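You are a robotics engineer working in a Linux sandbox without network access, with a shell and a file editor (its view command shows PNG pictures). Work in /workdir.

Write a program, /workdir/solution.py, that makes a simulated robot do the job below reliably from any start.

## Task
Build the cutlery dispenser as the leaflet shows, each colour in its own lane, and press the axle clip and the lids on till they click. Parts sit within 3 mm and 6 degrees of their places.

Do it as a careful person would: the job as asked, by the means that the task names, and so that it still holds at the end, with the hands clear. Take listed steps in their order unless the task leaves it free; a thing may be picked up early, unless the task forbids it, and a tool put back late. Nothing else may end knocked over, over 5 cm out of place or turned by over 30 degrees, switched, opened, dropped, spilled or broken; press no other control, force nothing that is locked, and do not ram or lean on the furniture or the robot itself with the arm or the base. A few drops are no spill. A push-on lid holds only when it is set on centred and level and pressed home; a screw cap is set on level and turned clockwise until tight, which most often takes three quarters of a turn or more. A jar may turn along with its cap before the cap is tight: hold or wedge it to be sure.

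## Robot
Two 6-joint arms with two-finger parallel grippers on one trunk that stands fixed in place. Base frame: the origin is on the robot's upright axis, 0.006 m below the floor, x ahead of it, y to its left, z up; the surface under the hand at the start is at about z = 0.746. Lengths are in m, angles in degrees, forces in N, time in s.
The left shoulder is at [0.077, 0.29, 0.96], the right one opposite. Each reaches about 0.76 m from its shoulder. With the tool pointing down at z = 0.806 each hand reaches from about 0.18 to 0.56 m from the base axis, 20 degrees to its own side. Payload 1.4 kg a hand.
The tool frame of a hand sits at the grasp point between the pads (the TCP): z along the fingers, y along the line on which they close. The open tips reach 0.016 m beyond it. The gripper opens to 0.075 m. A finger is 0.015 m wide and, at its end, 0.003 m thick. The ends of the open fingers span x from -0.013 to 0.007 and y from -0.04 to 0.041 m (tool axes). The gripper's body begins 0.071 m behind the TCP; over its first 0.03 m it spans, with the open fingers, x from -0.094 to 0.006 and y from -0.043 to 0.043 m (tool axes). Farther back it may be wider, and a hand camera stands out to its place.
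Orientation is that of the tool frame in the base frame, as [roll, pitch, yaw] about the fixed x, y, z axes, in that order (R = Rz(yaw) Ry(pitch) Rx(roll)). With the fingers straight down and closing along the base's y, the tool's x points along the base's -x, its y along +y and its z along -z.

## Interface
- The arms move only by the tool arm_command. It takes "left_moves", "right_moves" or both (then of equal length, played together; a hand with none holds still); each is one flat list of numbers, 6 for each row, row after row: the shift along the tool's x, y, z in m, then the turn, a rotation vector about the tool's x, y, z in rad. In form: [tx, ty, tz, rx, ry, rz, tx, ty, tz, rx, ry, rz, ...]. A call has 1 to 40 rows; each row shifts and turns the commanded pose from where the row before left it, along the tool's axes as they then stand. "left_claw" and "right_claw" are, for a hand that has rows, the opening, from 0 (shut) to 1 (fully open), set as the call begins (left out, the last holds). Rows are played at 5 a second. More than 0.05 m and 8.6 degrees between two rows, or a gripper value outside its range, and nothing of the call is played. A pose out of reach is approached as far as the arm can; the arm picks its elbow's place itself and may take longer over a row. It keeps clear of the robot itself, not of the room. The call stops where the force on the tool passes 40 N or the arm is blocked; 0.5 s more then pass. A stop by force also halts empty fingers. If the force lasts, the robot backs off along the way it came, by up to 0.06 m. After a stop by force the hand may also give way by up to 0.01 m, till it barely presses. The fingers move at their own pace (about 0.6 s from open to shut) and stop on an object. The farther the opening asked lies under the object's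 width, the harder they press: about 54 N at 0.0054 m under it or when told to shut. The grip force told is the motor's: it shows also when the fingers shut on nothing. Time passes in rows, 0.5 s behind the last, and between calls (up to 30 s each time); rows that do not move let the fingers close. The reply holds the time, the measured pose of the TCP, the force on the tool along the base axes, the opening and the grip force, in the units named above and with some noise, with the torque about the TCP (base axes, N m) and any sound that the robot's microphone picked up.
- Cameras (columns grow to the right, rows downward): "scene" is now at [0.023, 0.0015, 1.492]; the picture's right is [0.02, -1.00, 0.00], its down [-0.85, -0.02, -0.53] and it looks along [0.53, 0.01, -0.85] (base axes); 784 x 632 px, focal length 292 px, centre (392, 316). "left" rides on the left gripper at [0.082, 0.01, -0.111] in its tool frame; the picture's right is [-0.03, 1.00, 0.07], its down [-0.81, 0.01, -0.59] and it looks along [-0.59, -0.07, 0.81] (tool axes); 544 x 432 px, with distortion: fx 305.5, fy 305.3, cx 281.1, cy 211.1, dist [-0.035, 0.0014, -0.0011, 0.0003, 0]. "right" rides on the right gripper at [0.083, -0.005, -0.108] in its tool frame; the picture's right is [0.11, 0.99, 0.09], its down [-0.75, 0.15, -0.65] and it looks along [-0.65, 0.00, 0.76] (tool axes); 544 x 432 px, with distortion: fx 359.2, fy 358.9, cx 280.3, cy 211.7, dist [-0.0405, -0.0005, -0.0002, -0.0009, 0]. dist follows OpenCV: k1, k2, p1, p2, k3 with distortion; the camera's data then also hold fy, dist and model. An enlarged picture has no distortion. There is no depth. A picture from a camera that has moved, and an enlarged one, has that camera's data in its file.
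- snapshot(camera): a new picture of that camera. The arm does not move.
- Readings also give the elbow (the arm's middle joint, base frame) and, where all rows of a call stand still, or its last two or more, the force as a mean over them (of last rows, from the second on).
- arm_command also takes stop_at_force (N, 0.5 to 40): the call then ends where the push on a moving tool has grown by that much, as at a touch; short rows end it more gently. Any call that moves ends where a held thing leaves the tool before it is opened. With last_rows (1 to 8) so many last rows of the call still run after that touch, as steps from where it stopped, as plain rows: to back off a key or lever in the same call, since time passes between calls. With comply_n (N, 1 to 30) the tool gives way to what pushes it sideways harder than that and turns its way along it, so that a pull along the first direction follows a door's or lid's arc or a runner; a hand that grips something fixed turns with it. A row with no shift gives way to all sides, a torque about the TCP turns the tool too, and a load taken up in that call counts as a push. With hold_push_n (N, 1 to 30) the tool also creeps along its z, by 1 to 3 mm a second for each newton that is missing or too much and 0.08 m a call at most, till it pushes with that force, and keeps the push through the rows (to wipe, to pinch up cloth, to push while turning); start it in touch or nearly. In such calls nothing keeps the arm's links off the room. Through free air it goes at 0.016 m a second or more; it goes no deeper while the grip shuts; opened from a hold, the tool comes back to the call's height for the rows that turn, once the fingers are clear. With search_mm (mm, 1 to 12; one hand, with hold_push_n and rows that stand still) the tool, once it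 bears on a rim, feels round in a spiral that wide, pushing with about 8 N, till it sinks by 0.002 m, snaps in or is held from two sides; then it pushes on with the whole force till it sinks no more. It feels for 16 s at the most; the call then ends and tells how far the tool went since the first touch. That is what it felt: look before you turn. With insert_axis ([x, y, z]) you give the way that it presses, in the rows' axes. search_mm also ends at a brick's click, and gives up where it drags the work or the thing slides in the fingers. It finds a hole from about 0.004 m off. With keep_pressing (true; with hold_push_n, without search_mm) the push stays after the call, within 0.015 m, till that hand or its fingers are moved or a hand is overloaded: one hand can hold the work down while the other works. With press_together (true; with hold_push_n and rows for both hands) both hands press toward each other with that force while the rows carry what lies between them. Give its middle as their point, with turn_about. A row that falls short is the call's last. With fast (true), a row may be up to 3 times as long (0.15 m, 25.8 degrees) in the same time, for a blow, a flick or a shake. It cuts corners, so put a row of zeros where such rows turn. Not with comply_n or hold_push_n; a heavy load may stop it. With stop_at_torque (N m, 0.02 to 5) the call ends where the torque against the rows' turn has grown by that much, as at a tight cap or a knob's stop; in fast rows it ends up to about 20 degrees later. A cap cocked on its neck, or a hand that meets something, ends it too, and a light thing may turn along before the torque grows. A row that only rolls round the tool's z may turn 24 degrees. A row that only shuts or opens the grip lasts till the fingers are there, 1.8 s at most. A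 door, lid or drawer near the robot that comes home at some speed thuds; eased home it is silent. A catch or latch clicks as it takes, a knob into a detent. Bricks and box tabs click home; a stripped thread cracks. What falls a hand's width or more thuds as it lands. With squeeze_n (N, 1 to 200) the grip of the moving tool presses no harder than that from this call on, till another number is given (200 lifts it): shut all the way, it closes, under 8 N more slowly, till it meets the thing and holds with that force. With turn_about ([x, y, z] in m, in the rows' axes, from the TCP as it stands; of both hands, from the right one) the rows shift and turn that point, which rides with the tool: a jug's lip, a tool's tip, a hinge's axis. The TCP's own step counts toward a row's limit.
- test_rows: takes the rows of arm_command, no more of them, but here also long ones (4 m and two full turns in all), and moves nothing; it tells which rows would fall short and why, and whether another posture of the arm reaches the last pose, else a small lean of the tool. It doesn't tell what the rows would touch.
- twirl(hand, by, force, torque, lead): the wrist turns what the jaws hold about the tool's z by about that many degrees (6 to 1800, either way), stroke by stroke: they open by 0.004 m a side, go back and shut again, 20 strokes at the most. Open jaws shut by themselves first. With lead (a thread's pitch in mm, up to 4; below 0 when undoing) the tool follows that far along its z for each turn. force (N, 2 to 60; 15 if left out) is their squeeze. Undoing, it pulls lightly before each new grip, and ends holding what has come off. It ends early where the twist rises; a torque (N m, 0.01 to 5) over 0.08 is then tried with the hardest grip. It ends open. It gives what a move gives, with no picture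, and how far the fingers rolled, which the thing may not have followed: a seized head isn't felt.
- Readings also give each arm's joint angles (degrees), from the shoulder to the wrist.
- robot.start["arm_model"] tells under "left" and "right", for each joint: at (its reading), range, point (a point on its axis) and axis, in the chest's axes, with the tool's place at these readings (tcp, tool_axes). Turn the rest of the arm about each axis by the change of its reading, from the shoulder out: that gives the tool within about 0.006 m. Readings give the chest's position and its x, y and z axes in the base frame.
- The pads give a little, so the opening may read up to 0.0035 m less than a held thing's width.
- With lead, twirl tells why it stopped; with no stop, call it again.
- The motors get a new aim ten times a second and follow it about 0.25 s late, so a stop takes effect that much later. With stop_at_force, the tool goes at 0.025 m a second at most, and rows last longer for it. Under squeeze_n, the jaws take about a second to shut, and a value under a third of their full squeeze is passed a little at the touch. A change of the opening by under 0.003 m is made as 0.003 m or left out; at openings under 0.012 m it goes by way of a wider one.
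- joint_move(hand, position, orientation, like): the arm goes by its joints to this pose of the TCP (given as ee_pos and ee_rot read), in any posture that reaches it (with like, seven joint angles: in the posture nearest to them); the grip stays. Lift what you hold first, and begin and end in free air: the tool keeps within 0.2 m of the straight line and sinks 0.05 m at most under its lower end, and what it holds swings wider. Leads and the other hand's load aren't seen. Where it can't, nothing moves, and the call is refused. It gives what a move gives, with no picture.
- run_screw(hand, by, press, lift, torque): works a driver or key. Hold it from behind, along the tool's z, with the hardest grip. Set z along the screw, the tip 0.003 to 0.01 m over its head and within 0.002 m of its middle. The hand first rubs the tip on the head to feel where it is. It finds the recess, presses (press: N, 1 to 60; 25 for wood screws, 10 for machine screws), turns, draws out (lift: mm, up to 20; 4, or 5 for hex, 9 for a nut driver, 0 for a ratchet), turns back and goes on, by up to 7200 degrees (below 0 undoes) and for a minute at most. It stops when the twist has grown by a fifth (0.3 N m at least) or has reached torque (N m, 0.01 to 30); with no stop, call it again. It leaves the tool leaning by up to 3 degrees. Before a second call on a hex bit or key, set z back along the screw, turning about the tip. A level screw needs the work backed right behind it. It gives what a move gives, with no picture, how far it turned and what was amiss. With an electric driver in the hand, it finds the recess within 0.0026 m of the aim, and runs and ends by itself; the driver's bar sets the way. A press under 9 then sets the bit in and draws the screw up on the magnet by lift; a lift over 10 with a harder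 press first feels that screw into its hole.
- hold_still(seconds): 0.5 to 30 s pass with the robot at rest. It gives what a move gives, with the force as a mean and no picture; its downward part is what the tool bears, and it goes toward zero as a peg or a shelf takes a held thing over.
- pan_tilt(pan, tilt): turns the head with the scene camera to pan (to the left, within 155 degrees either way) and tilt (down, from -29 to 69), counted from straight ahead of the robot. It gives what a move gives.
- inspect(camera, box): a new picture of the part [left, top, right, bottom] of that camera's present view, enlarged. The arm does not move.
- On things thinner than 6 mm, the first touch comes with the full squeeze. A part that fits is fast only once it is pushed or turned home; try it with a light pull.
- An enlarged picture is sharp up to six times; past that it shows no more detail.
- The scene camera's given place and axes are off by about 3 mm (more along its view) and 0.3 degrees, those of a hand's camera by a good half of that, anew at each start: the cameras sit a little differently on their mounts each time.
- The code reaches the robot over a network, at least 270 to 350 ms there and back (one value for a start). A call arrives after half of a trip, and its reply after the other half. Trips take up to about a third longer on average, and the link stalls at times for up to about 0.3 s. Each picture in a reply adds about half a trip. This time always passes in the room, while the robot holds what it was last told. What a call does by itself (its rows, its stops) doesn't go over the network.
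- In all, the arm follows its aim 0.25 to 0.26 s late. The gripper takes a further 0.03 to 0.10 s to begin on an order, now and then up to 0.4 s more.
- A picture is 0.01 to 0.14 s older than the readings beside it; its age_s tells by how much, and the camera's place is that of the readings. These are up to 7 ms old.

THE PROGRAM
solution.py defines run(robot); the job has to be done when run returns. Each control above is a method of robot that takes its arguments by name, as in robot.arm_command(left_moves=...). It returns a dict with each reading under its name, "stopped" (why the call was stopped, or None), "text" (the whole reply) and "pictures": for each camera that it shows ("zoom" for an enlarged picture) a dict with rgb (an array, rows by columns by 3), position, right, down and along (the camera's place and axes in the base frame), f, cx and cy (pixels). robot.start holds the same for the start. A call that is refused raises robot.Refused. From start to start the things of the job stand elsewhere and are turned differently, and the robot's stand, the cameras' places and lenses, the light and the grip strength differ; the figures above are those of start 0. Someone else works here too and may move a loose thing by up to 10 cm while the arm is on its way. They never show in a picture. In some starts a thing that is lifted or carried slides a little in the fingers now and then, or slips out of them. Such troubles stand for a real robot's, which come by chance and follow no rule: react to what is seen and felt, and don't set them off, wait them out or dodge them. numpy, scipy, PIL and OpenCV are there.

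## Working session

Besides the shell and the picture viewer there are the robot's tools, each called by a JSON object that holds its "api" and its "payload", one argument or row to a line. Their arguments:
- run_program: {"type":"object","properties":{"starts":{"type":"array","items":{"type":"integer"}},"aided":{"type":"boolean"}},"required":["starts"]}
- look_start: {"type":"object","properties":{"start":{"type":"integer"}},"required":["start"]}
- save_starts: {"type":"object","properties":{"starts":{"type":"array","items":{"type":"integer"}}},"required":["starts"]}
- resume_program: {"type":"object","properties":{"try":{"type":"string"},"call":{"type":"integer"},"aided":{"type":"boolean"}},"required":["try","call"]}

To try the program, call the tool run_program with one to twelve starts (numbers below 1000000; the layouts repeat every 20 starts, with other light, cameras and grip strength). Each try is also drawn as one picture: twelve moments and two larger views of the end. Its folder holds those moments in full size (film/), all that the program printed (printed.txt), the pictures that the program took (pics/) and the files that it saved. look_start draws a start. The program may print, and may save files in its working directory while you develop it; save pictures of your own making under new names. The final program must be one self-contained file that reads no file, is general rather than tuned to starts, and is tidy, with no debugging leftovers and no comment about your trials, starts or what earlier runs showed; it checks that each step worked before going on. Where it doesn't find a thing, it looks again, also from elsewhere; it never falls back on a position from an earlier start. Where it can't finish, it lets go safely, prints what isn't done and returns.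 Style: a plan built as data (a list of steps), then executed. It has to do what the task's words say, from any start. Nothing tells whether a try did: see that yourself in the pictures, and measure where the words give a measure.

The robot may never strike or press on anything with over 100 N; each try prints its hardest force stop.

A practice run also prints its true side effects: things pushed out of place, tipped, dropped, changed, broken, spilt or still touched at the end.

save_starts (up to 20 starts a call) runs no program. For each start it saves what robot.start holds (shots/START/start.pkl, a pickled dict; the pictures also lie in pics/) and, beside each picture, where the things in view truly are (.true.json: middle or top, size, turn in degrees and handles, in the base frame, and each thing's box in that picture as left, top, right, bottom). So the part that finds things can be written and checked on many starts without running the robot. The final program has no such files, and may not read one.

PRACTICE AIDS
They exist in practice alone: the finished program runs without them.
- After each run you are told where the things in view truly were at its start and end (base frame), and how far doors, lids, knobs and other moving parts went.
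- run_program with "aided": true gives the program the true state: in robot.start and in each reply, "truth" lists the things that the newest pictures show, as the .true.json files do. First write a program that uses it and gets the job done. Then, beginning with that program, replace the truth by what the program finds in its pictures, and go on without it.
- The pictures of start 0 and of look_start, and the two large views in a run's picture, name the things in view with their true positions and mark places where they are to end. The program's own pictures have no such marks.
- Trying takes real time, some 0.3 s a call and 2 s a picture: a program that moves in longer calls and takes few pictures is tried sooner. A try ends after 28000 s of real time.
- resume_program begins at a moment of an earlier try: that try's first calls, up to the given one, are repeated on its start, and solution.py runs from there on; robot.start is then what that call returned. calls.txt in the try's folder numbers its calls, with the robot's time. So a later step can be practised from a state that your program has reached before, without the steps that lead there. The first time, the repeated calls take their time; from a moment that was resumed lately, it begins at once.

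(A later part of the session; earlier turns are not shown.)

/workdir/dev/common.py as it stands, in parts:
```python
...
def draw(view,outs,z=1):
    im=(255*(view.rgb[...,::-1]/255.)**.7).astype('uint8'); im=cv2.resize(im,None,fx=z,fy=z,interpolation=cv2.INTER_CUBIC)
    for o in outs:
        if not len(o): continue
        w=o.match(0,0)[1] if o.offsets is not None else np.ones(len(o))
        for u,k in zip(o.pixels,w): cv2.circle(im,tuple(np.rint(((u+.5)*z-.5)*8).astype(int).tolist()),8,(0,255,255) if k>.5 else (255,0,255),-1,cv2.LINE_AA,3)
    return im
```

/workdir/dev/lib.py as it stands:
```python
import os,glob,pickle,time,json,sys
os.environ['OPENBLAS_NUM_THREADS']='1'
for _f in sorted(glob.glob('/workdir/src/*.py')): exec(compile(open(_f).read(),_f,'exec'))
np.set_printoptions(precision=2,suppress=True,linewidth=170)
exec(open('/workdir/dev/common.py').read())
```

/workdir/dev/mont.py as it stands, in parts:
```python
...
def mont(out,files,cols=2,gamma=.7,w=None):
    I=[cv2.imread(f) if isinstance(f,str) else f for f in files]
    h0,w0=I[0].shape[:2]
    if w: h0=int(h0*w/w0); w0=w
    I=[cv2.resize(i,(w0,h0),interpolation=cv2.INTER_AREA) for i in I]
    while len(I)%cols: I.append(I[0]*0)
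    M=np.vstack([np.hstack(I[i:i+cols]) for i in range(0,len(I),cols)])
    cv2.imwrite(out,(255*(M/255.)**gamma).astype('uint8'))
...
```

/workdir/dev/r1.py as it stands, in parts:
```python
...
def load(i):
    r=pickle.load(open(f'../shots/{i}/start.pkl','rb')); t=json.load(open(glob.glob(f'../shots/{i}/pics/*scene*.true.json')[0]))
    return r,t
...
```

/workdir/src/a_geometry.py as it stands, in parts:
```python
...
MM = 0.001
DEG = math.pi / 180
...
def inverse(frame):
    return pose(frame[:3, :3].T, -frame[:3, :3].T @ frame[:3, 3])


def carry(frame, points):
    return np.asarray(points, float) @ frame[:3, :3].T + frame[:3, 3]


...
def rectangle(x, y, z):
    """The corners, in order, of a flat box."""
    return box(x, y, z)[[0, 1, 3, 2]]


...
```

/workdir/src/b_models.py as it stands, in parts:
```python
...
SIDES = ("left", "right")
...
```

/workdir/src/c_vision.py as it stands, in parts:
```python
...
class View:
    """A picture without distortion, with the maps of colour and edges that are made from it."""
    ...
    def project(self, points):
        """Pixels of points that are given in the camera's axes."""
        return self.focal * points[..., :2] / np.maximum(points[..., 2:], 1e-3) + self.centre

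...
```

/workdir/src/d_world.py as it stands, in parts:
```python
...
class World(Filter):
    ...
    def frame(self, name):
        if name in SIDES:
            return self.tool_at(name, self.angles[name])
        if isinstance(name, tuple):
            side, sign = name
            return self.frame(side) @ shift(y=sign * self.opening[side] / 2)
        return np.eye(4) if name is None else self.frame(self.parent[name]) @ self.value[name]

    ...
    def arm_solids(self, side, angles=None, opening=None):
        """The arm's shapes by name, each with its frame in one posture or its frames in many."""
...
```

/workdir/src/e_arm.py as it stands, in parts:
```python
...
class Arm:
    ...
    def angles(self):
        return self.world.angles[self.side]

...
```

```bash
cd /workdir && cut -c1-190 runs/013_start22/log.txt | sed 's/  */ /g'
```

```text
 0 survey [..]
 4 fit #5 s stand 0.85/1913 d13.9 a0.2
 4 fit #6 s green lid 0.88/301 d7.2 a0.4
 4 fit #7 s orange li 0.88/303 d3.6 a0.3
 4 fit #8 s blue lid 0.87/304 d7.7 a0.7
 4 fit #9 s green mag 0.80/654 d6.8 a0.6
 4 fit #10 s orange ma 0.80/663 d8.5 a0.3
 4 fit #11 s blue maga 0.80/650 d4.8 a3.5
 4 fit #12 s green lev 0.82/244 d0.5 a0.9
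 4 fit #13 s orange le 0.83/235 d0.3 a1.3
 4 fit #14 s blue leve 0.76/239 d0.3 a1.1
 4 fit #15 s tray 0.86/408 d4.3 a0.2
 4 fit #16 s axle 0.55/302 d3.0 a0.1
 4 fit #17 s clip 0.70/81 d0.7 a0.6
 4 {'green': 66.1, 'orange': 0.0, 'blue': -66.1} 1.0498387021515996 13
 4 calibrate left
 35 mv l 17 dq err [ 0.1 -0.1 -0.2 -0.1 0.1 0.4] F [1. 0. 3.] 
 35 fit #19 l ('left', 0.86/109 d3.3 a0.1, ('left', 0.87/114
 35 fit #19 l stand 0.84/775 d14.1 a2.6, green lid 0.86/84, orange li 0.85/105, blue lid 0.88/90
 38 mv l 8 dq err [-0.1 -0.1 0.6 -0. -0.3 -0.5] F [-5. 1. -2.] 
 38 fit #20 l ('left', 0.87/110 d0.1 a0.0, ('left', 0.86/114
 38 fit #20 l stand 0.84/853 d5.1 a0.2, green lid 0.89/54, orange li 0.87/78, blue lid 0.89/41
 43 mv l 14 dq err [-0.1 -0.2 -0.3 0.1 0.1 0.3] F [ 3. -2. 2.] 
 43 fit #21 l ('left', 0.87/110 d0.1 a0.1, ('left', 0.84/114
 43 fit #21 l stand 0.83/761 d2.3 a0.3, green mag 0.76/257, orange ma 0.54/41, blue maga 0.77/280
 43 park left
 48 mv l 15 dq err [-0.1 0.3 -0.2 0.1 -0. -0.3] F [2. 1. 0.] 
 48 [-0.34 -0.1 -0.25 -1.32 -1.63 -1.75] 1.0489399263499586
 48 calibrate right
 54 mv r 17 dq err [ 0. -0.2 0.8 -0.4 0.2 0.4] F [-2. -1. 0.] 
 54 fit #22 r ('right', 0.88/91 d2.5 a0.1, ('right', 0.82/102
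 54 fit #22 r stand 0.81/699 d22.6 a5.8, green lid 0.86/27, orange li 0.84/78, green mag 0.80/190
 57 mv r 9 dq err [-0. 1.4 -2. 1.2 -0.2 -0.5] F [-4. -2. -1.] 
 57 fit #23 r ('right', 0.81/92 d0.1 a0.1, ('right', 0.78/102
 57 fit #23 r stand 0.82/865 d5.5 a0.4, green mag 0.84/152, blue maga 0.74/48, green lev 0.72/56
 62 mv r 14 dq err [ 0. -0.4 -0.3 -0. 0.2 0.1] F [2. 1. 1.] 
 62 fit #24 r ('right', 0.80/92 d0.1 a0.1, ('right', 0.83/102
 62 fit #24 r stand 0.82/721 d3.1 a0.3, green lid 0.88/119, orange li 0.83/121, blue lid 0.88/99
 62 park right
 67 mv r 15 dq err [ 0.1 0.1 -0.2 -0.4 0. -0.2] F [ 2. -1. 1.] 
 67 [ 0.24 0.12 -0.47 3.66 1.06 5.25] 1.0496720094132899
 67 CHECKPOINT tray call 35
 67 put_in tray
 67 fetch tray
 67 park left
 67 pick right tray grip([-27. -5. 8.] z[ 0. 0.26 -0.97] c0.0)
 73 mv r 18 dq err [-0.1 -0.6 0. 0.1 -0. -0.1] F [-0. -1. 1.] 
 73 fit #25 r stand 0.69/86 d5.8 a0.4, orange li 0.80/52
 73 fit #25 r tray 0.84/108 d2.7 a0.3
 75 mv r 1 dq [0. 0. 0. 0. 0. 0.] err [-0.1 -0.4 0.3 -0.1 -0.2 0.1] F [-1. -0. 2.] 
 75 fit #26 r stand 0.64/81 d0.5 a0.1, orange li 0.81/44
 75 fit #26 r tray 0.82/111 d0.2 a0.1
 78 mv r 4 dq [ 0. 3.9 1.7 -5.8 -0. 0.2] err [ 0. 0.2 -0.1 -0.1 -0. 0. ] F [-0. -1. 2.] 
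 78 fit #27 r tray 0.83/120 d0.4 a0.0
 79 mv r 2 dq [ 0. 0.7 0. -0.6 0. 0. ] err [ 0. 0.2 -0.2 0.3 -0. -0. ] F [ 0. -1. 1.] 
 79 settled 0.58
 79 close_on right tray grip([-27. -5. 8.] z[ 0. 0.26 -0.97] c0.0)
 81 fingers (0, 30) 0.0026 28.5
 83 mv r 5 dq err [ 0. 0.4 0.3 -0.5 0. -0. ] F [ 0. -1. -4.] [-137.8 -255.1 37.9 -0.2 0.1 -11.9]
 83 fit #28 r tray 0.82/108 d0.2 a0.2
 83 insert right tray
 89 mv r 20 dq err [-0. 0.4 0. -0.3 -0. 0.3] F [-5. -2. 1.] [-0.4 -0.4 25.6 -0.1 -0. 0.4]
 89 fit #29 r stand 0.76/311 d3.6 a0.3
 89 fit #29 r tray 0.88/110 d1.0 a0.3
 89 fit #30 s stand 0.87/690 d0.1 a0.0
 89 fit #30 s tray 0.85/133 d2.2 a0.6
 89 watch [ 2.1 0.9 25. -0.7 0.5 0.2] sd [0.4 0.3 0.7 0.3 0.4 0.2]
 92 mv r 2 dq [-0.1 0.3 1.5 -2.2 -0.2 0.1] err [ 0. -0.1 0.3 -0.5 0.1 -0. ] F [1. 1. 1.] [-0.9 0.4 10.3 -0.1 0.3 0. ]
 93 mv r 2 dq [ 0. 0. 0. -0.1 0.1 0. ] err [-0. -0. -0.1 0.2 0. -0.1] F [-1. -0. 1.] [-0.6 0.5 9.9 -0.1 0.2 -0. ]
 93 settled 0.74
 93 fit #31 r stand 0.81/253 d1.1 a0.1
 93 fit #31 r tray 0.86/109 d0.1 a0.2
 93 fit #32 s stand 0.83/609 d0.1 a0.0
 93 fit #32 s tray 0.86/135 d0.1 a0.1
 93 watch [ 0.3 0. 10.2 -0.1 0. -0.1] sd [0.4 0.3 0.5 0.3 0.3 0.1]
 96 mv r 4 dq [ 0. 1. 0. -0.7 0. -0.1] err [-0. 0.6 -0.5 0.5 -0.2 -0.1] F [0. 1. 1.] [ 1.2 0.1 3.4 -0.1 -0.2 -0.1]
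 98 mv r 2 dq [-0. 0.3 0.2 -0.4 -0.1 -0.1] err [-0.1 0.5 -0.4 0.4 -0. 0. ] F [-0. 0. 2.] [ 0.9 0.4 0.5 0.1 -0.5 -0. ]
 99 mv r 1 dq [0. 0. 0. 0. 0. 0.] err [ 0. 0.4 0. -0.2 -0. 0.1] F [-4. -3. 0.] [ 0.5 0.6 1.2 0.1 -0.2 0.1]
 99 let_go right stand
 100 fingers (np.float64(0.014619872217117314),) 0.0146 0.0
 100 check right tray
 102 mv r 5 dq err [ 0. -0.3 -0.4 0.5 -0.1 -0. ] F [ 1. 0. -2.] 
 102 fit #33 r stand 0.78/447 d2.0 a0.2
 102 fit #33 r tray 0.75/113 d1.1 a0.3
 102 fit #34 s stand 0.84/710 d0.0 a0.0
 102 fit #34 s tray 0.73/215 d0.7 a0.7
 102 SEATED tray True [ 0.3 0.1 -0.1 -0.4 0.2 -0. ] true [ 1.3 0.2 1.2 -0. 0. -0. ]
 102 CHECKPOINT green lever call 59
 102 put_in green lever
 102 fetch green lever
 102 park right
 110 mv r 21 dq err [ 0. 0.2 0.2 -0.7 -0. 0.1] F [ 2. -1. 2.] 
 110 pick left green lever grip([-38. 0. -3.] z[ 0.34 0. -0.94] c0.2)
 114 mv l 12 dq err [ 0.1 -0.3 -0. -0.1 0.1 -0. ] F [-0. 1. 2.] 
 114 fit #35 l stand 0.82/50 d6.3 a0.5, green mag 0.82/69, orange ma 0.73/111, blue maga 0.78/32
 114 fit #35 l green lev 0.87/140 d0.4 a0.4
 116 mv l 2 dq [ 0.4 0.5 0.6 -1.4 0.1 -0. ] err [-0.1 -0.1 -0.2 0.1 -0.3 -0.2] F [0. 2. 2.] 
 116 fit #36 l stand 0.79/53 d0.7 a0.1, green mag 0.84/65, orange ma 0.75/100, blue maga 0.77/31
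 116 fit #36 l green lev 0.87/145 d0.3 a0.2
 118 mv l 4 dq [-0.2 4.1 1. -5.2 -0.2 -0.2] err [ 0.2 0.1 0.1 -0.1 -0.1 0.1] F [-1. 0. 2.] 
 118 fit #37 l green lev 0.85/137 d0.2 a0.1
 120 mv l 2 dq [ 0. 0.6 0. -0.5 0. -0.1] err [ 0. 0.2 -0.3 0.5 0.1 -0.2] F [ 0. -0. 2.] 
 120 settled 0.28
 120 close_on left green lever grip([-38. 0. -3.] z[ 0.34 0. -0.94] c0.2)
 122 fingers (0, 30) 0.0411 26.9
 124 mv l 5 dq err [ 0.1 0.1 -0.2 0.1 0.1 0.2] F [ 0. -0. -3.] [-62.6 328.6 -15.4 -0.2 -1.2 -19.3]
 124 fit #38 l green lev 0.86/96 d0.2 a0.2
 124 insert left green lever
 132 mv l 35 dq err [ 0.1 0.3 -0.2 -0. 0.3 0.2] F [-5. 3. -1.] [ 0.1 1.5 40.9 -0.1 0.2 -0.1]
 132 fit #39 l stand 0.83/732 d2.1 a0.2, tray 0.89/78
 132 fit #39 l green lev 0.88/96 d0.1 a0.2
 132 fit #40 s stand 0.84/910 d0.2 a0.0, tray 0.73/203
 132 fit #40 s 
 132 watch [-1. -0.1 40.5 -0.1 0.1 -0.2] sd [1.5 0.5 1. 0.5 0.4 0.6]
 135 mv l 2 dq [-0. 0.6 0.6 -1.2 0.1 0.1] err [ 0. 0.1 0.2 -0.3 0.1 0. ] F [ 0. -1. 1.] [-0.3 -0.2 28.3 -0. 0.1 -0.1]
 137 mv l 2 dq [0. 0. 0. 0. 0. 0.] err [-0. 0. -0.1 0.3 0.1 0.1] F [-0. -1. 1.] [ 0. -0.5 28. -0.1 -0. -0.1]
 138 mv l 2 dq [0. 0.1 0. 0. 0. 0.1] err [-0. 0.2 -0. -0. 0. 0.1] F [-1. 0. -0.] [-0. -0.1 27.6 -0. -0. -0. ]
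 138 settled 0.35
 138 fit #41 l stand 0.84/691 d0.7 a0.1, tray 0.89/95
 138 fit #41 l green lev 0.87/97 d0.2 a0.1
 138 fit #42 s stand 0.84/899 d0.2 a0.0, tray 0.74/212
 138 fit #42 s 
 138 watch [-0.3 -0.7 27.7 -0.1 -0.1 -0. ] sd [1.2 0.4 0.8 0.4 0.4 0.5]
 141 mv l 2 dq [0. 0.1 0. 0. 0.1 0. ] err [ 0. 0.1 -0.1 0.1 0.2 0. ] F [-1. 0. 1.] [-0.3 -0.6 27.4 -0.1 -0.1 -0. ]
 142 mv l 2 dq [0. 0.1 0. 0. 0.1 0. ] err [ 0. 0.1 -0. 0. 0.2 0. ] F [-0. -0. 1.] [-0.4 -0.5 27.4 -0.1 -0.1 -0. ]
 144 mv l 2 dq [0. 0. 0. 0. 0.1 0. ] err [ 0. -0.1 0.1 -0.1 0.1 -0.3] F [-1. -0. 1.] [-0.3 -0.3 27.3 -0.1 -0.1 0.3]
 145 mv l 2 dq [ 0. 0. 0. 0. 0.1 -0.1] err [ 0. -0. 0. -0. -0.1 -0.2] F [-1. 0. 1.] [ 0.1 0.3 27.3 0.1 -0.2 0.3]
 146 mv l 2 dq [ 0. 0. 0. 0. -0. -0.1] err [-0. -0.1 0. -0. -0. -0.1] F [ 0. -0. 2.] [-0.1 0.3 26.8 0.1 -0.1 0.2]
 146 settled 0.35
 146 fit #43 l stand 0.83/693 d0.3 a0.0, tray 0.89/95
 146 fit #43 l green lev 0.87/97 d0.1 a0.0
 146 fit #44 s stand 0.84/897 d0.1 a0.0, tray 0.73/212
 146 fit #44 s 
 146 watch [-0. 0.3 26.6 0.2 -0.1 0.3] sd [1. 0.4 0.7 0.4 0.3 0.5]
 149 mv l 4 dq [ 0. 0.9 0. -0.5 0. 0. ] err [ 0. 0.8 -0.2 -0.2 0.1 0.3] F [-2. 2. 3.] [-0.3 0.6 22.3 0.4 0. 0.1]
 152 mv l 7 dq err [-0.1 -0.2 0.9 -1.2 -0.1 -0.1] F [-1. -1. 3.] [-0.5 0.2 -0. 0.4 0.3 0. ]
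 152 let_go left stand
 153 fingers (np.float64(0.05388200894538299),) 0.0542 0.0
 153 check left green lever
 155 mv l 5 dq err [ 0. -1. 0.2 -0. -0. 0.2] F [ 0. 0. -2.] 
 155 fit #45 l stand 0.84/676 d1.4 a0.1
 155 fit #45 l green lev 0.83/149 d0.8 a0.6
 155 fit #46 s stand 0.84/885 d0.1 a0.0
 155 fit #46 s green lev 0.87/19 d0.1 a0.1
 155 SEATED green lever True [-0.4 -0.2 0.2 0. -0.1 0. ] true [ 0.4 -0.4 0.8 -0. -0. 0. ]
 155 CHECKPOINT orange lever call 91
 155 put_in orange lever
 155 fetch orange lever
 155 park right
 155 pick left orange lever grip([-36. 0. -3.] z[ 0.71 0. -0.71] c1.0)
 161 mv l 13 dq err [ 0. -0.3 -0. -0.6 -0.2 0. ] F [-1. -1. 2.] 
 161 fit #47 l stand 0.83/242 d1.7 a0.1, green mag 0.79/135, orange ma 0.47/165, blue maga 0.87/36
 161 fit #47 l orange le 0.84/93 d0.3 a0.4
 163 mv l 1 dq [0. 0. 0. 0. 0. 0.] err [ 0.1 -0.1 0.1 -0.4 0. -0.1] F [-0. 0. 2.] 
 163 fit #48 l stand 0.81/255 d1.0 a0.1, green mag 0.80/130, orange ma 0.48/156, blue maga 0.87/32
 163 fit #48 l orange le 0.81/93 d0.1 a0.2
 165 mv l 4 dq [ 0.3 6.4 0.5 -7.1 0.1 0. ] err [ 0. -0.1 -0.1 -0. 0.1 -0.2] F [0. 0. 2.] 
 165 fit #49 l orange le 0.87/111 d1.0 a0.6
 167 mv l 2 dq [ 0. 0.9 0. -1.2 0. -0.4] err [ 0. 0.1 -0.3 0.6 -0. -0. ] F [1. 0. 3.] 
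 167 settled 0.78
 167 close_on left orange lever grip([-36. 0. -3.] z[ 0.71 0. -0.71] c1.0)
 169 fingers (0, 30) 0.0411 25.6
 171 mv l 5 dq err [-0.2 0.5 -0.1 0.8 -0.1 0. ] F [ 0. 1. -3.] [-67.8 213.6 -11.3 -0.5 -2.1 -3. ]
 171 fit #50 l orange le 0.84/84 d0.5 a0.3
 171 insert left orange lever
 174 TEXT ["left hand out of reach, approached as far as the arm can: row 4 (row 4: the arm would meet the robot's body; short by 0.01 m and 0.0 degrees)"] None
 174 mv l 23 dq err [ 11.4 46.2 -67.1 32.7 7.6 15.2] F [ 2. -0. 0.] [-92.7 209.7 40.2 -2. -3.5 -3.6]
 174 fit #51 l stand 0.82/483 d0.6 a0.1, green lev 0.80/77, tray 0.76/67
 174 fit #51 l orange le 0.60/91 d3.7 a1.4
 174 fit #52 s stand 0.81/324 d0.2 a0.0, green lev 0.83/101, tray 0.81/68
 174 fit #52 s 
 174 watch [-98.8 212.7 37.7 -1.7 -4.3 -3.2] sd [1.8 0.9 0.6 0.5 0.6 1. ]
 176 TEXT ["left hand out of reach, approached as far as the arm can: row 1 (row 1: the arm would meet the robot's body; short by 0.033 m and 0.0 degrees)"] None
 176 mv l 30 dq err [ 10.6 48.3 -68.2 31.5 6.1 14.7] F [ 2. -1. 0.] [-99.2 213. 37.3 -1.6 -4.2 -3.2]
 177 TEXT ["left hand out of reach, approached as far as the arm can: row 1 (row 1: the arm would meet the robot's body; short by 0.032 m and 5.0 degrees)"] None
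 177 mv l 2 dq [ 5.6 22. -13.1 -14.8 -2.5 7.9] err [ 11.1 44. -26.2 -29.5 -5. 15.7] F [ 3. -0. -2.] [-99.2 213. 37.3 -1.6 -4.2 -3.2]
 179 TEXT ["left hand out of reach, approached as far as the arm can: row 6 (row 6: the arm would meet the robot's body; short by 0.017 m and 2.0 degrees)"] None
 179 mv l 2 dq [ 5.6 22. -13.1 -14.8 -2.5 7.9] err [ 10.6 48.1 -25.3 -37.2 -6.9 16.1] F [1. 0. 1.] [-107.9 226.2 45.8 1.6 -3.3 -2.8]
 181 TEXT ["left hand out of reach, approached as far as the arm can: row 6 (row 6: the arm would meet the robot's body; short by 0.012 m and 1.0 degrees)"] None
 181 mv l 2 dq [ 5.7 24.7 -13.3 -17.2 -3. 8.3] err [ 10. 49.2 -25.9 -38.8 -7.4 15.5] F [-0. 1. 2.] [-118.4 232.6 39.9 4.4 -1.2 -2.7]
 183 mv l 2 dq [ 5. 23.8 -13.2 -18.5 -3.4 7.2] err [ 8.4 46.7 -24.2 -37.1 -6.5 13.4] F [1. 0. 0.] [-113.9 214.3 48.7 2.6 -2.2 -3.6]
 185 TEXT ["left hand out of reach, approached as far as the arm can: row 6 (row 6: the arm would meet the robot's body; short by 0.004 m and 0.0 degrees)"] None
 185 mv l 2 dq [ 3.7 24.3 -13. -17.9 -2.6 6.2] err [ 7.6 45.7 -26.1 -34.9 -6.7 13.9] F [ 0. -1. 1.] [-113.3 221. 38.3 5.8 -1.6 -3.9]
 187 mv l 2 dq [ 4. 21.1 -12.7 -17. -3.2 6.4] err [ 6.1 43.3 -22.4 -34.7 -5.6 11.4] F [-0. 0. 1.] [-106.8 195.5 58.2 1.9 -3.6 -5. ]
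 187 settled 222.79
 187 fit #53 l stand 0.82/571 d0.7 a0.0, green lev 0.75/73, tray 0.78/83
 187 fit #53 l orange le 0.63/92 d0.9 a0.3
 187 fit #54 s stand 0.80/339 d0.1 a0.0, green lev 0.84/146, tray 0.81/88
 187 fit #54 s 
 187 watch [-106.9 193.9 59. 1.4 -4.1 -4.7] sd [1.5 0.9 0.5 0.4 0.4 1. ]
 191 mv l 2 dq [ 2.5 23.9 -12.6 -16.5 -2. 5.5] err [ 6.4 42.9 -27.1 -30.2 -4.1 13. ] F [-2. 0. 6.] [-110.9 208.6 29.8 5.6 -1.3 -5.1]
 193 mv l 2 dq [ 3.3 18.2 -12.2 -15.5 -2.8 5.9] err [ 4. 39.4 -20.2 -32.6 -5. 9.6] F [0. 0. 2.] [-101.2 173.4 64.9 -0.4 -4.8 -6.1]
 195 mv l 2 dq [ 1.7 22.9 -12. -15. -1.3 5. ] err [ 5.1 40.7 -26.9 -28.4 -1.4 12.3] F [-3. 1. 15.] [-112.6 195. 24.9 4.9 -0. -7.1]
 197 mv l 2 dq [ 2.5 16.8 -11.8 -15. -1.9 5.6] err [ 3. 37.4 -19.3 -30.6 -3.4 8.5] F [-0. -0. 1.] [-97.5 159. 68.3 -2.5 -4.9 -7. ]
 199 mv l 2 dq [ 1.4 22.2 -11.6 -13.9 -0.5 4.8] err [ 3.5 39.1 -26.3 -27. -0. 11.5] F [-3. 2. 17.] [-115.4 180.5 22.5 3.7 0.7 -8.5]
 201 mv l 2 dq [ 1.5 16.1 -11.5 -14.7 -1. 4.9] err [ 1.5 35.5 -19.9 -27.9 -2.7 7.4] F [-1. -1. 1.] [-97.8 149.7 62.9 -3.3 -4.9 -7.6]
 201 settled 178.34
 201 fit #55 l stand 0.82/615 d1.0 a0.2, green lev 0.76/73, tray 0.79/116
 201 fit #55 l orange le 0.63/89 d1.8 a0.8
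 201 fit #56 s stand 0.84/460 d0.1 a0.0, green lev 0.82/153, tray 0.73/126
 201 fit #56 s 
 201 watch [-95.3 147. 64.1 -3.6 -4.5 -7.8] sd [1.3 0.8 0.5 0.4 0.4 1. ]
 205 mv l 2 dq [ 1. 20.8 -11.3 -13. 0. 4.3] err [ 1.9 37.8 -25.2 -26.6 1.9 9.7] F [-2. 4. 22.] [-115.6 163.1 23.8 1.1 1.1 -9.6]
 207 mv l 2 dq [ 0. 16. -11.3 -14.1 -0.9 4. ] err [ 0. 34.2 -20.3 -25.3 -1.9 5.8] F [-1. -2. 0.] [-96.8 138.3 56.3 -5.7 -3.7 -8.2]
 208 mv l 2 dq [ 0.8 19.6 -11.2 -12.4 0.6 3.7] err [ 1.1 34.5 -26.5 -18.4 -3.6 6.2] F [-1. 0. -0.] [-97.8 159.7 28.1 -2.3 -4.8 -5. ]
 210 mv l 2 dq [ 0. 15.4 -11.7 -11.8 -2.9 2. ] err [ -0.2 34.5 -22.3 -22.9 -0.1 4.3] F [-1. -0. 1.] [-99. 129.9 50.5 -9. -5. -8.8]
 212 mv l 2 dq [ 0. 19.3 -11.8 -11.5 0.4 2.9] err [ 1.3 34.7 -26.9 -17.5 -1.7 5.2] F [-1. -1. 0.] [-97.6 150.7 25.6 -6.7 -5.1 -6. ]
 214 mv l 2 dq [ 0.9 16.2 -12.2 -10.8 -0.7 2.5] err [ 0.3 34.9 -24.7 -20.1 1.2 4.8] F [-0. -1. 1.] [-102.5 131.1 39.8 -10.8 -5.9 -8.8]
 214 settled 165.18
 214 fit #57 l stand 0.80/647 d2.7 a0.3, green lev 0.74/69, tray 0.76/142
 214 fit #57 l orange le 0.63/89 d0.9 a0.3
 214 fit #58 s stand 0.85/592 d0.1 a0.0, green lev 0.84/191, tray 0.65/161
 214 fit #58 s 
 214 watch [-101.1 127.4 41.8 -11.4 -6. -9.1] sd [1.2 0.8 0.5 0.3 0.5 0.9]
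 217 mv l 2 dq [ 0. 19.1 -12.6 -10.6 0.9 2.4] err [ 1.1 34.8 -28.6 -14.4 -0.2 4.8] F [-0. -2. 1.] [-98.9 143.5 24.7 -10.4 -7.1 -7. ]
 219 mv l 2 dq [ 0. 16.4 -13.1 -9.1 -1.4 2. ] err [ 1.5 35.5 -25.3 -18.5 2.4 4.2] F [-1. -1. 1.] [-95.4 128.1 40.3 -15. -6.6 -9. ]
 221 mv l 2 dq [ 1.3 19. -13.2 -8.9 1.8 2.9] err [ 2. 34.3 -28.9 -13. 1. 5.2] F [-1. 0. 1.] [-98.5 141.1 20.9 -13.2 -6.9 -7.3]
 222 mv l 2 dq [ 0.8 16.2 -13.6 -7.9 0. 2.1] err [ 1. 34.1 -26.8 -14.5 0.4 4.1] F [-1. 0. 2.] [-94.7 128.5 38.1 -16. -9. -8.1]
 224 mv l 2 dq [ 0.8 18.4 -13.9 -7.4 1. 1.9] err [ 0.5 32.4 -30.2 -8.8 0.3 3.1] F [ 0. -1. 0.] [-100.6 133.3 20.1 -15.4 -9.2 -7.6]
 226 mv l 2 dq [ 0. 15.3 -14.4 -5.7 0.1 1. ] err [ -0.3 32.5 -28.1 -10.6 0.9 1.9] F [-1. -1. 1.] [-96. 121. 37.7 -18.3 -11.1 -8.3]
 226 settled 152.24
 226 fit #59 l stand 0.79/520 d1.4 a0.2, green lev 0.82/59, tray 0.82/146
 226 fit #59 l orange le 0.72/88 d0.7 a0.5
 226 fit #60 s stand 0.83/726 d0.1 a0.0, green lev 0.84/191, tray 0.76/193
 226 fit #60 s orange le 0.78/51 d1.2 a0.1
 226 watch [-94.3 117.4 39.7 -18.8 -11. -8.8] sd [0.4 0.4 0.4 0.3 0.4 0.5]
 230 TEXT ['stops so far: 1, the hardest at 100 N', "stopped in row 7 (left hand): the force on the tool passed its limit at 100 N (the readings are from after the stop) (hand on the rob
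 230 SETBACK the left arm was stopped: stopped in row 7 (left hand): the force on the tool passed its limit at 100 N (the readings are from after the stop) (hand on the robot's body); the c
 230 CHECKPOINT end call 138
```

View /workdir/runs/013_start22/film.png

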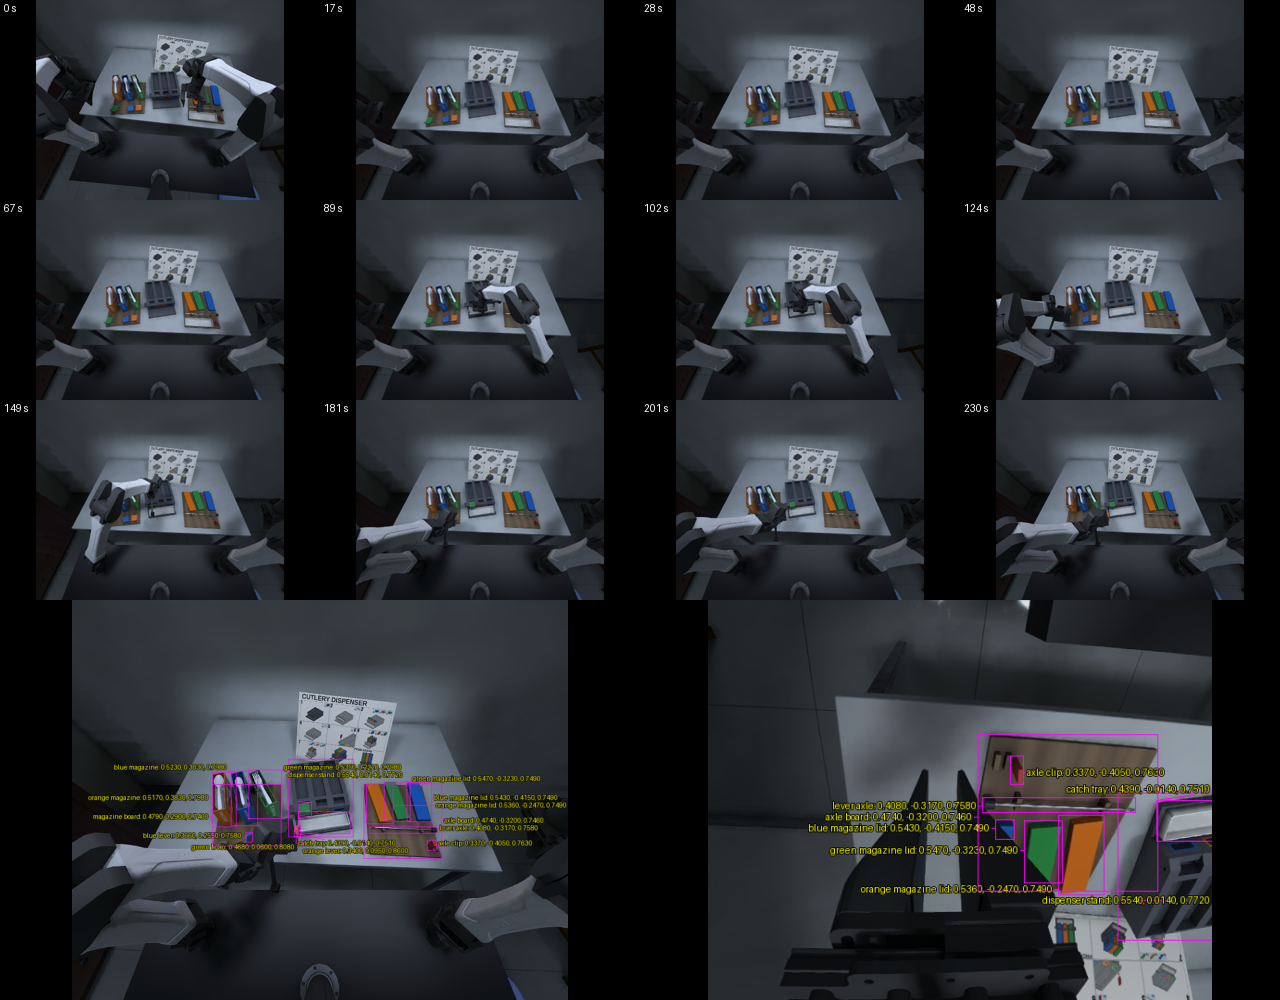

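```bash
cd /workdir/dev && cat >> lib.py <<'E'
sys.modules['sol']=sys.modules[__name__]
def load_view(run,n):
    cam,given,f,c,png=pickle.load(open(f'/workdir/runs/{run}/v/{n:03d}.view','rb'))
    return View(cam,dict(right=given[:3,0],down=given[:3,1],along=given[:3,2],position=given[:3,3],f=f,cx=c[0]+.5,cy=c[1]+.5,rgb=cv2.imdecode(png,1)))
def load_world(run,n,k=0): return pickle.load(open(f'/workdir/runs/{run}/v/{n:03d}_{k}.pkl','rb'))
E
python3 - <<'E'
from lib import *; from mont import mont
ims=[]
for n in (51,55,57,59):
    _,w=load_world('013_start22',n); sh,T=w.arm_solids('left')['left camera']; P=carry(T,sh.corners); print(w.angles['left']/DEG,T[:3,3]/MM,P.min(0)/MM,P.max(0)/MM)
for n in (30,42,60):
    _,w=load_world('013_start22',n); v=load_view('013_start22',n); im=draw(v,[]); im=(255*(im/255.)**.7).astype('uint8')
    for sd in SIDES:
      for k,(sh,T) in w.arm_solids(sd).items():
        for piece in sh.pieces:
            u=v.project(carry(inverse(w.frame('scene camera'))@T,piece)); cv2.polylines(im,[cv2.convexHull(u.astype(np.int32))],True,(0,255,255),1)
    ims.append(im)
v=load_view('013_start22',1); im=(255*(draw(v,[])/255.)**.7).astype('uint8')
for z,c in((.893,(0,255,255)),(.85,(0,0,255))):
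    u=v.project(carry(inverse(v.given),rectangle((0,.16),(-.44,.44),[z]))); cv2.polylines(im,[u.astype(np.int32)],True,c,1)
mont('../tmp/a.png',ims+[im],2,1,650)
E
```

```text
[ 35.69  -7.26 155.33  -7.4  120.53  32.42] [197.32 182.91 854.81] [165.97 165.27 839.13] [197.77 199.5  872.78]
[ 43.24  -3.24 144.61  -1.19 121.81  35.44] [209.61 134.14 877.67] [178.17 117.89 862.36] [210.14 151.94 894.69]
[ 44.19   1.   151.57 -18.12 118.79  38.13] [206.18 120.21 846.68] [175.06 104.92 832.23] [206.4  137.87 861.21]
[ 44.48   6.35 157.7  -38.05 118.92  39.56] [212.69 109.   824.38] [180.4   92.15 805.22] [214.22 127.78 840.21]
```

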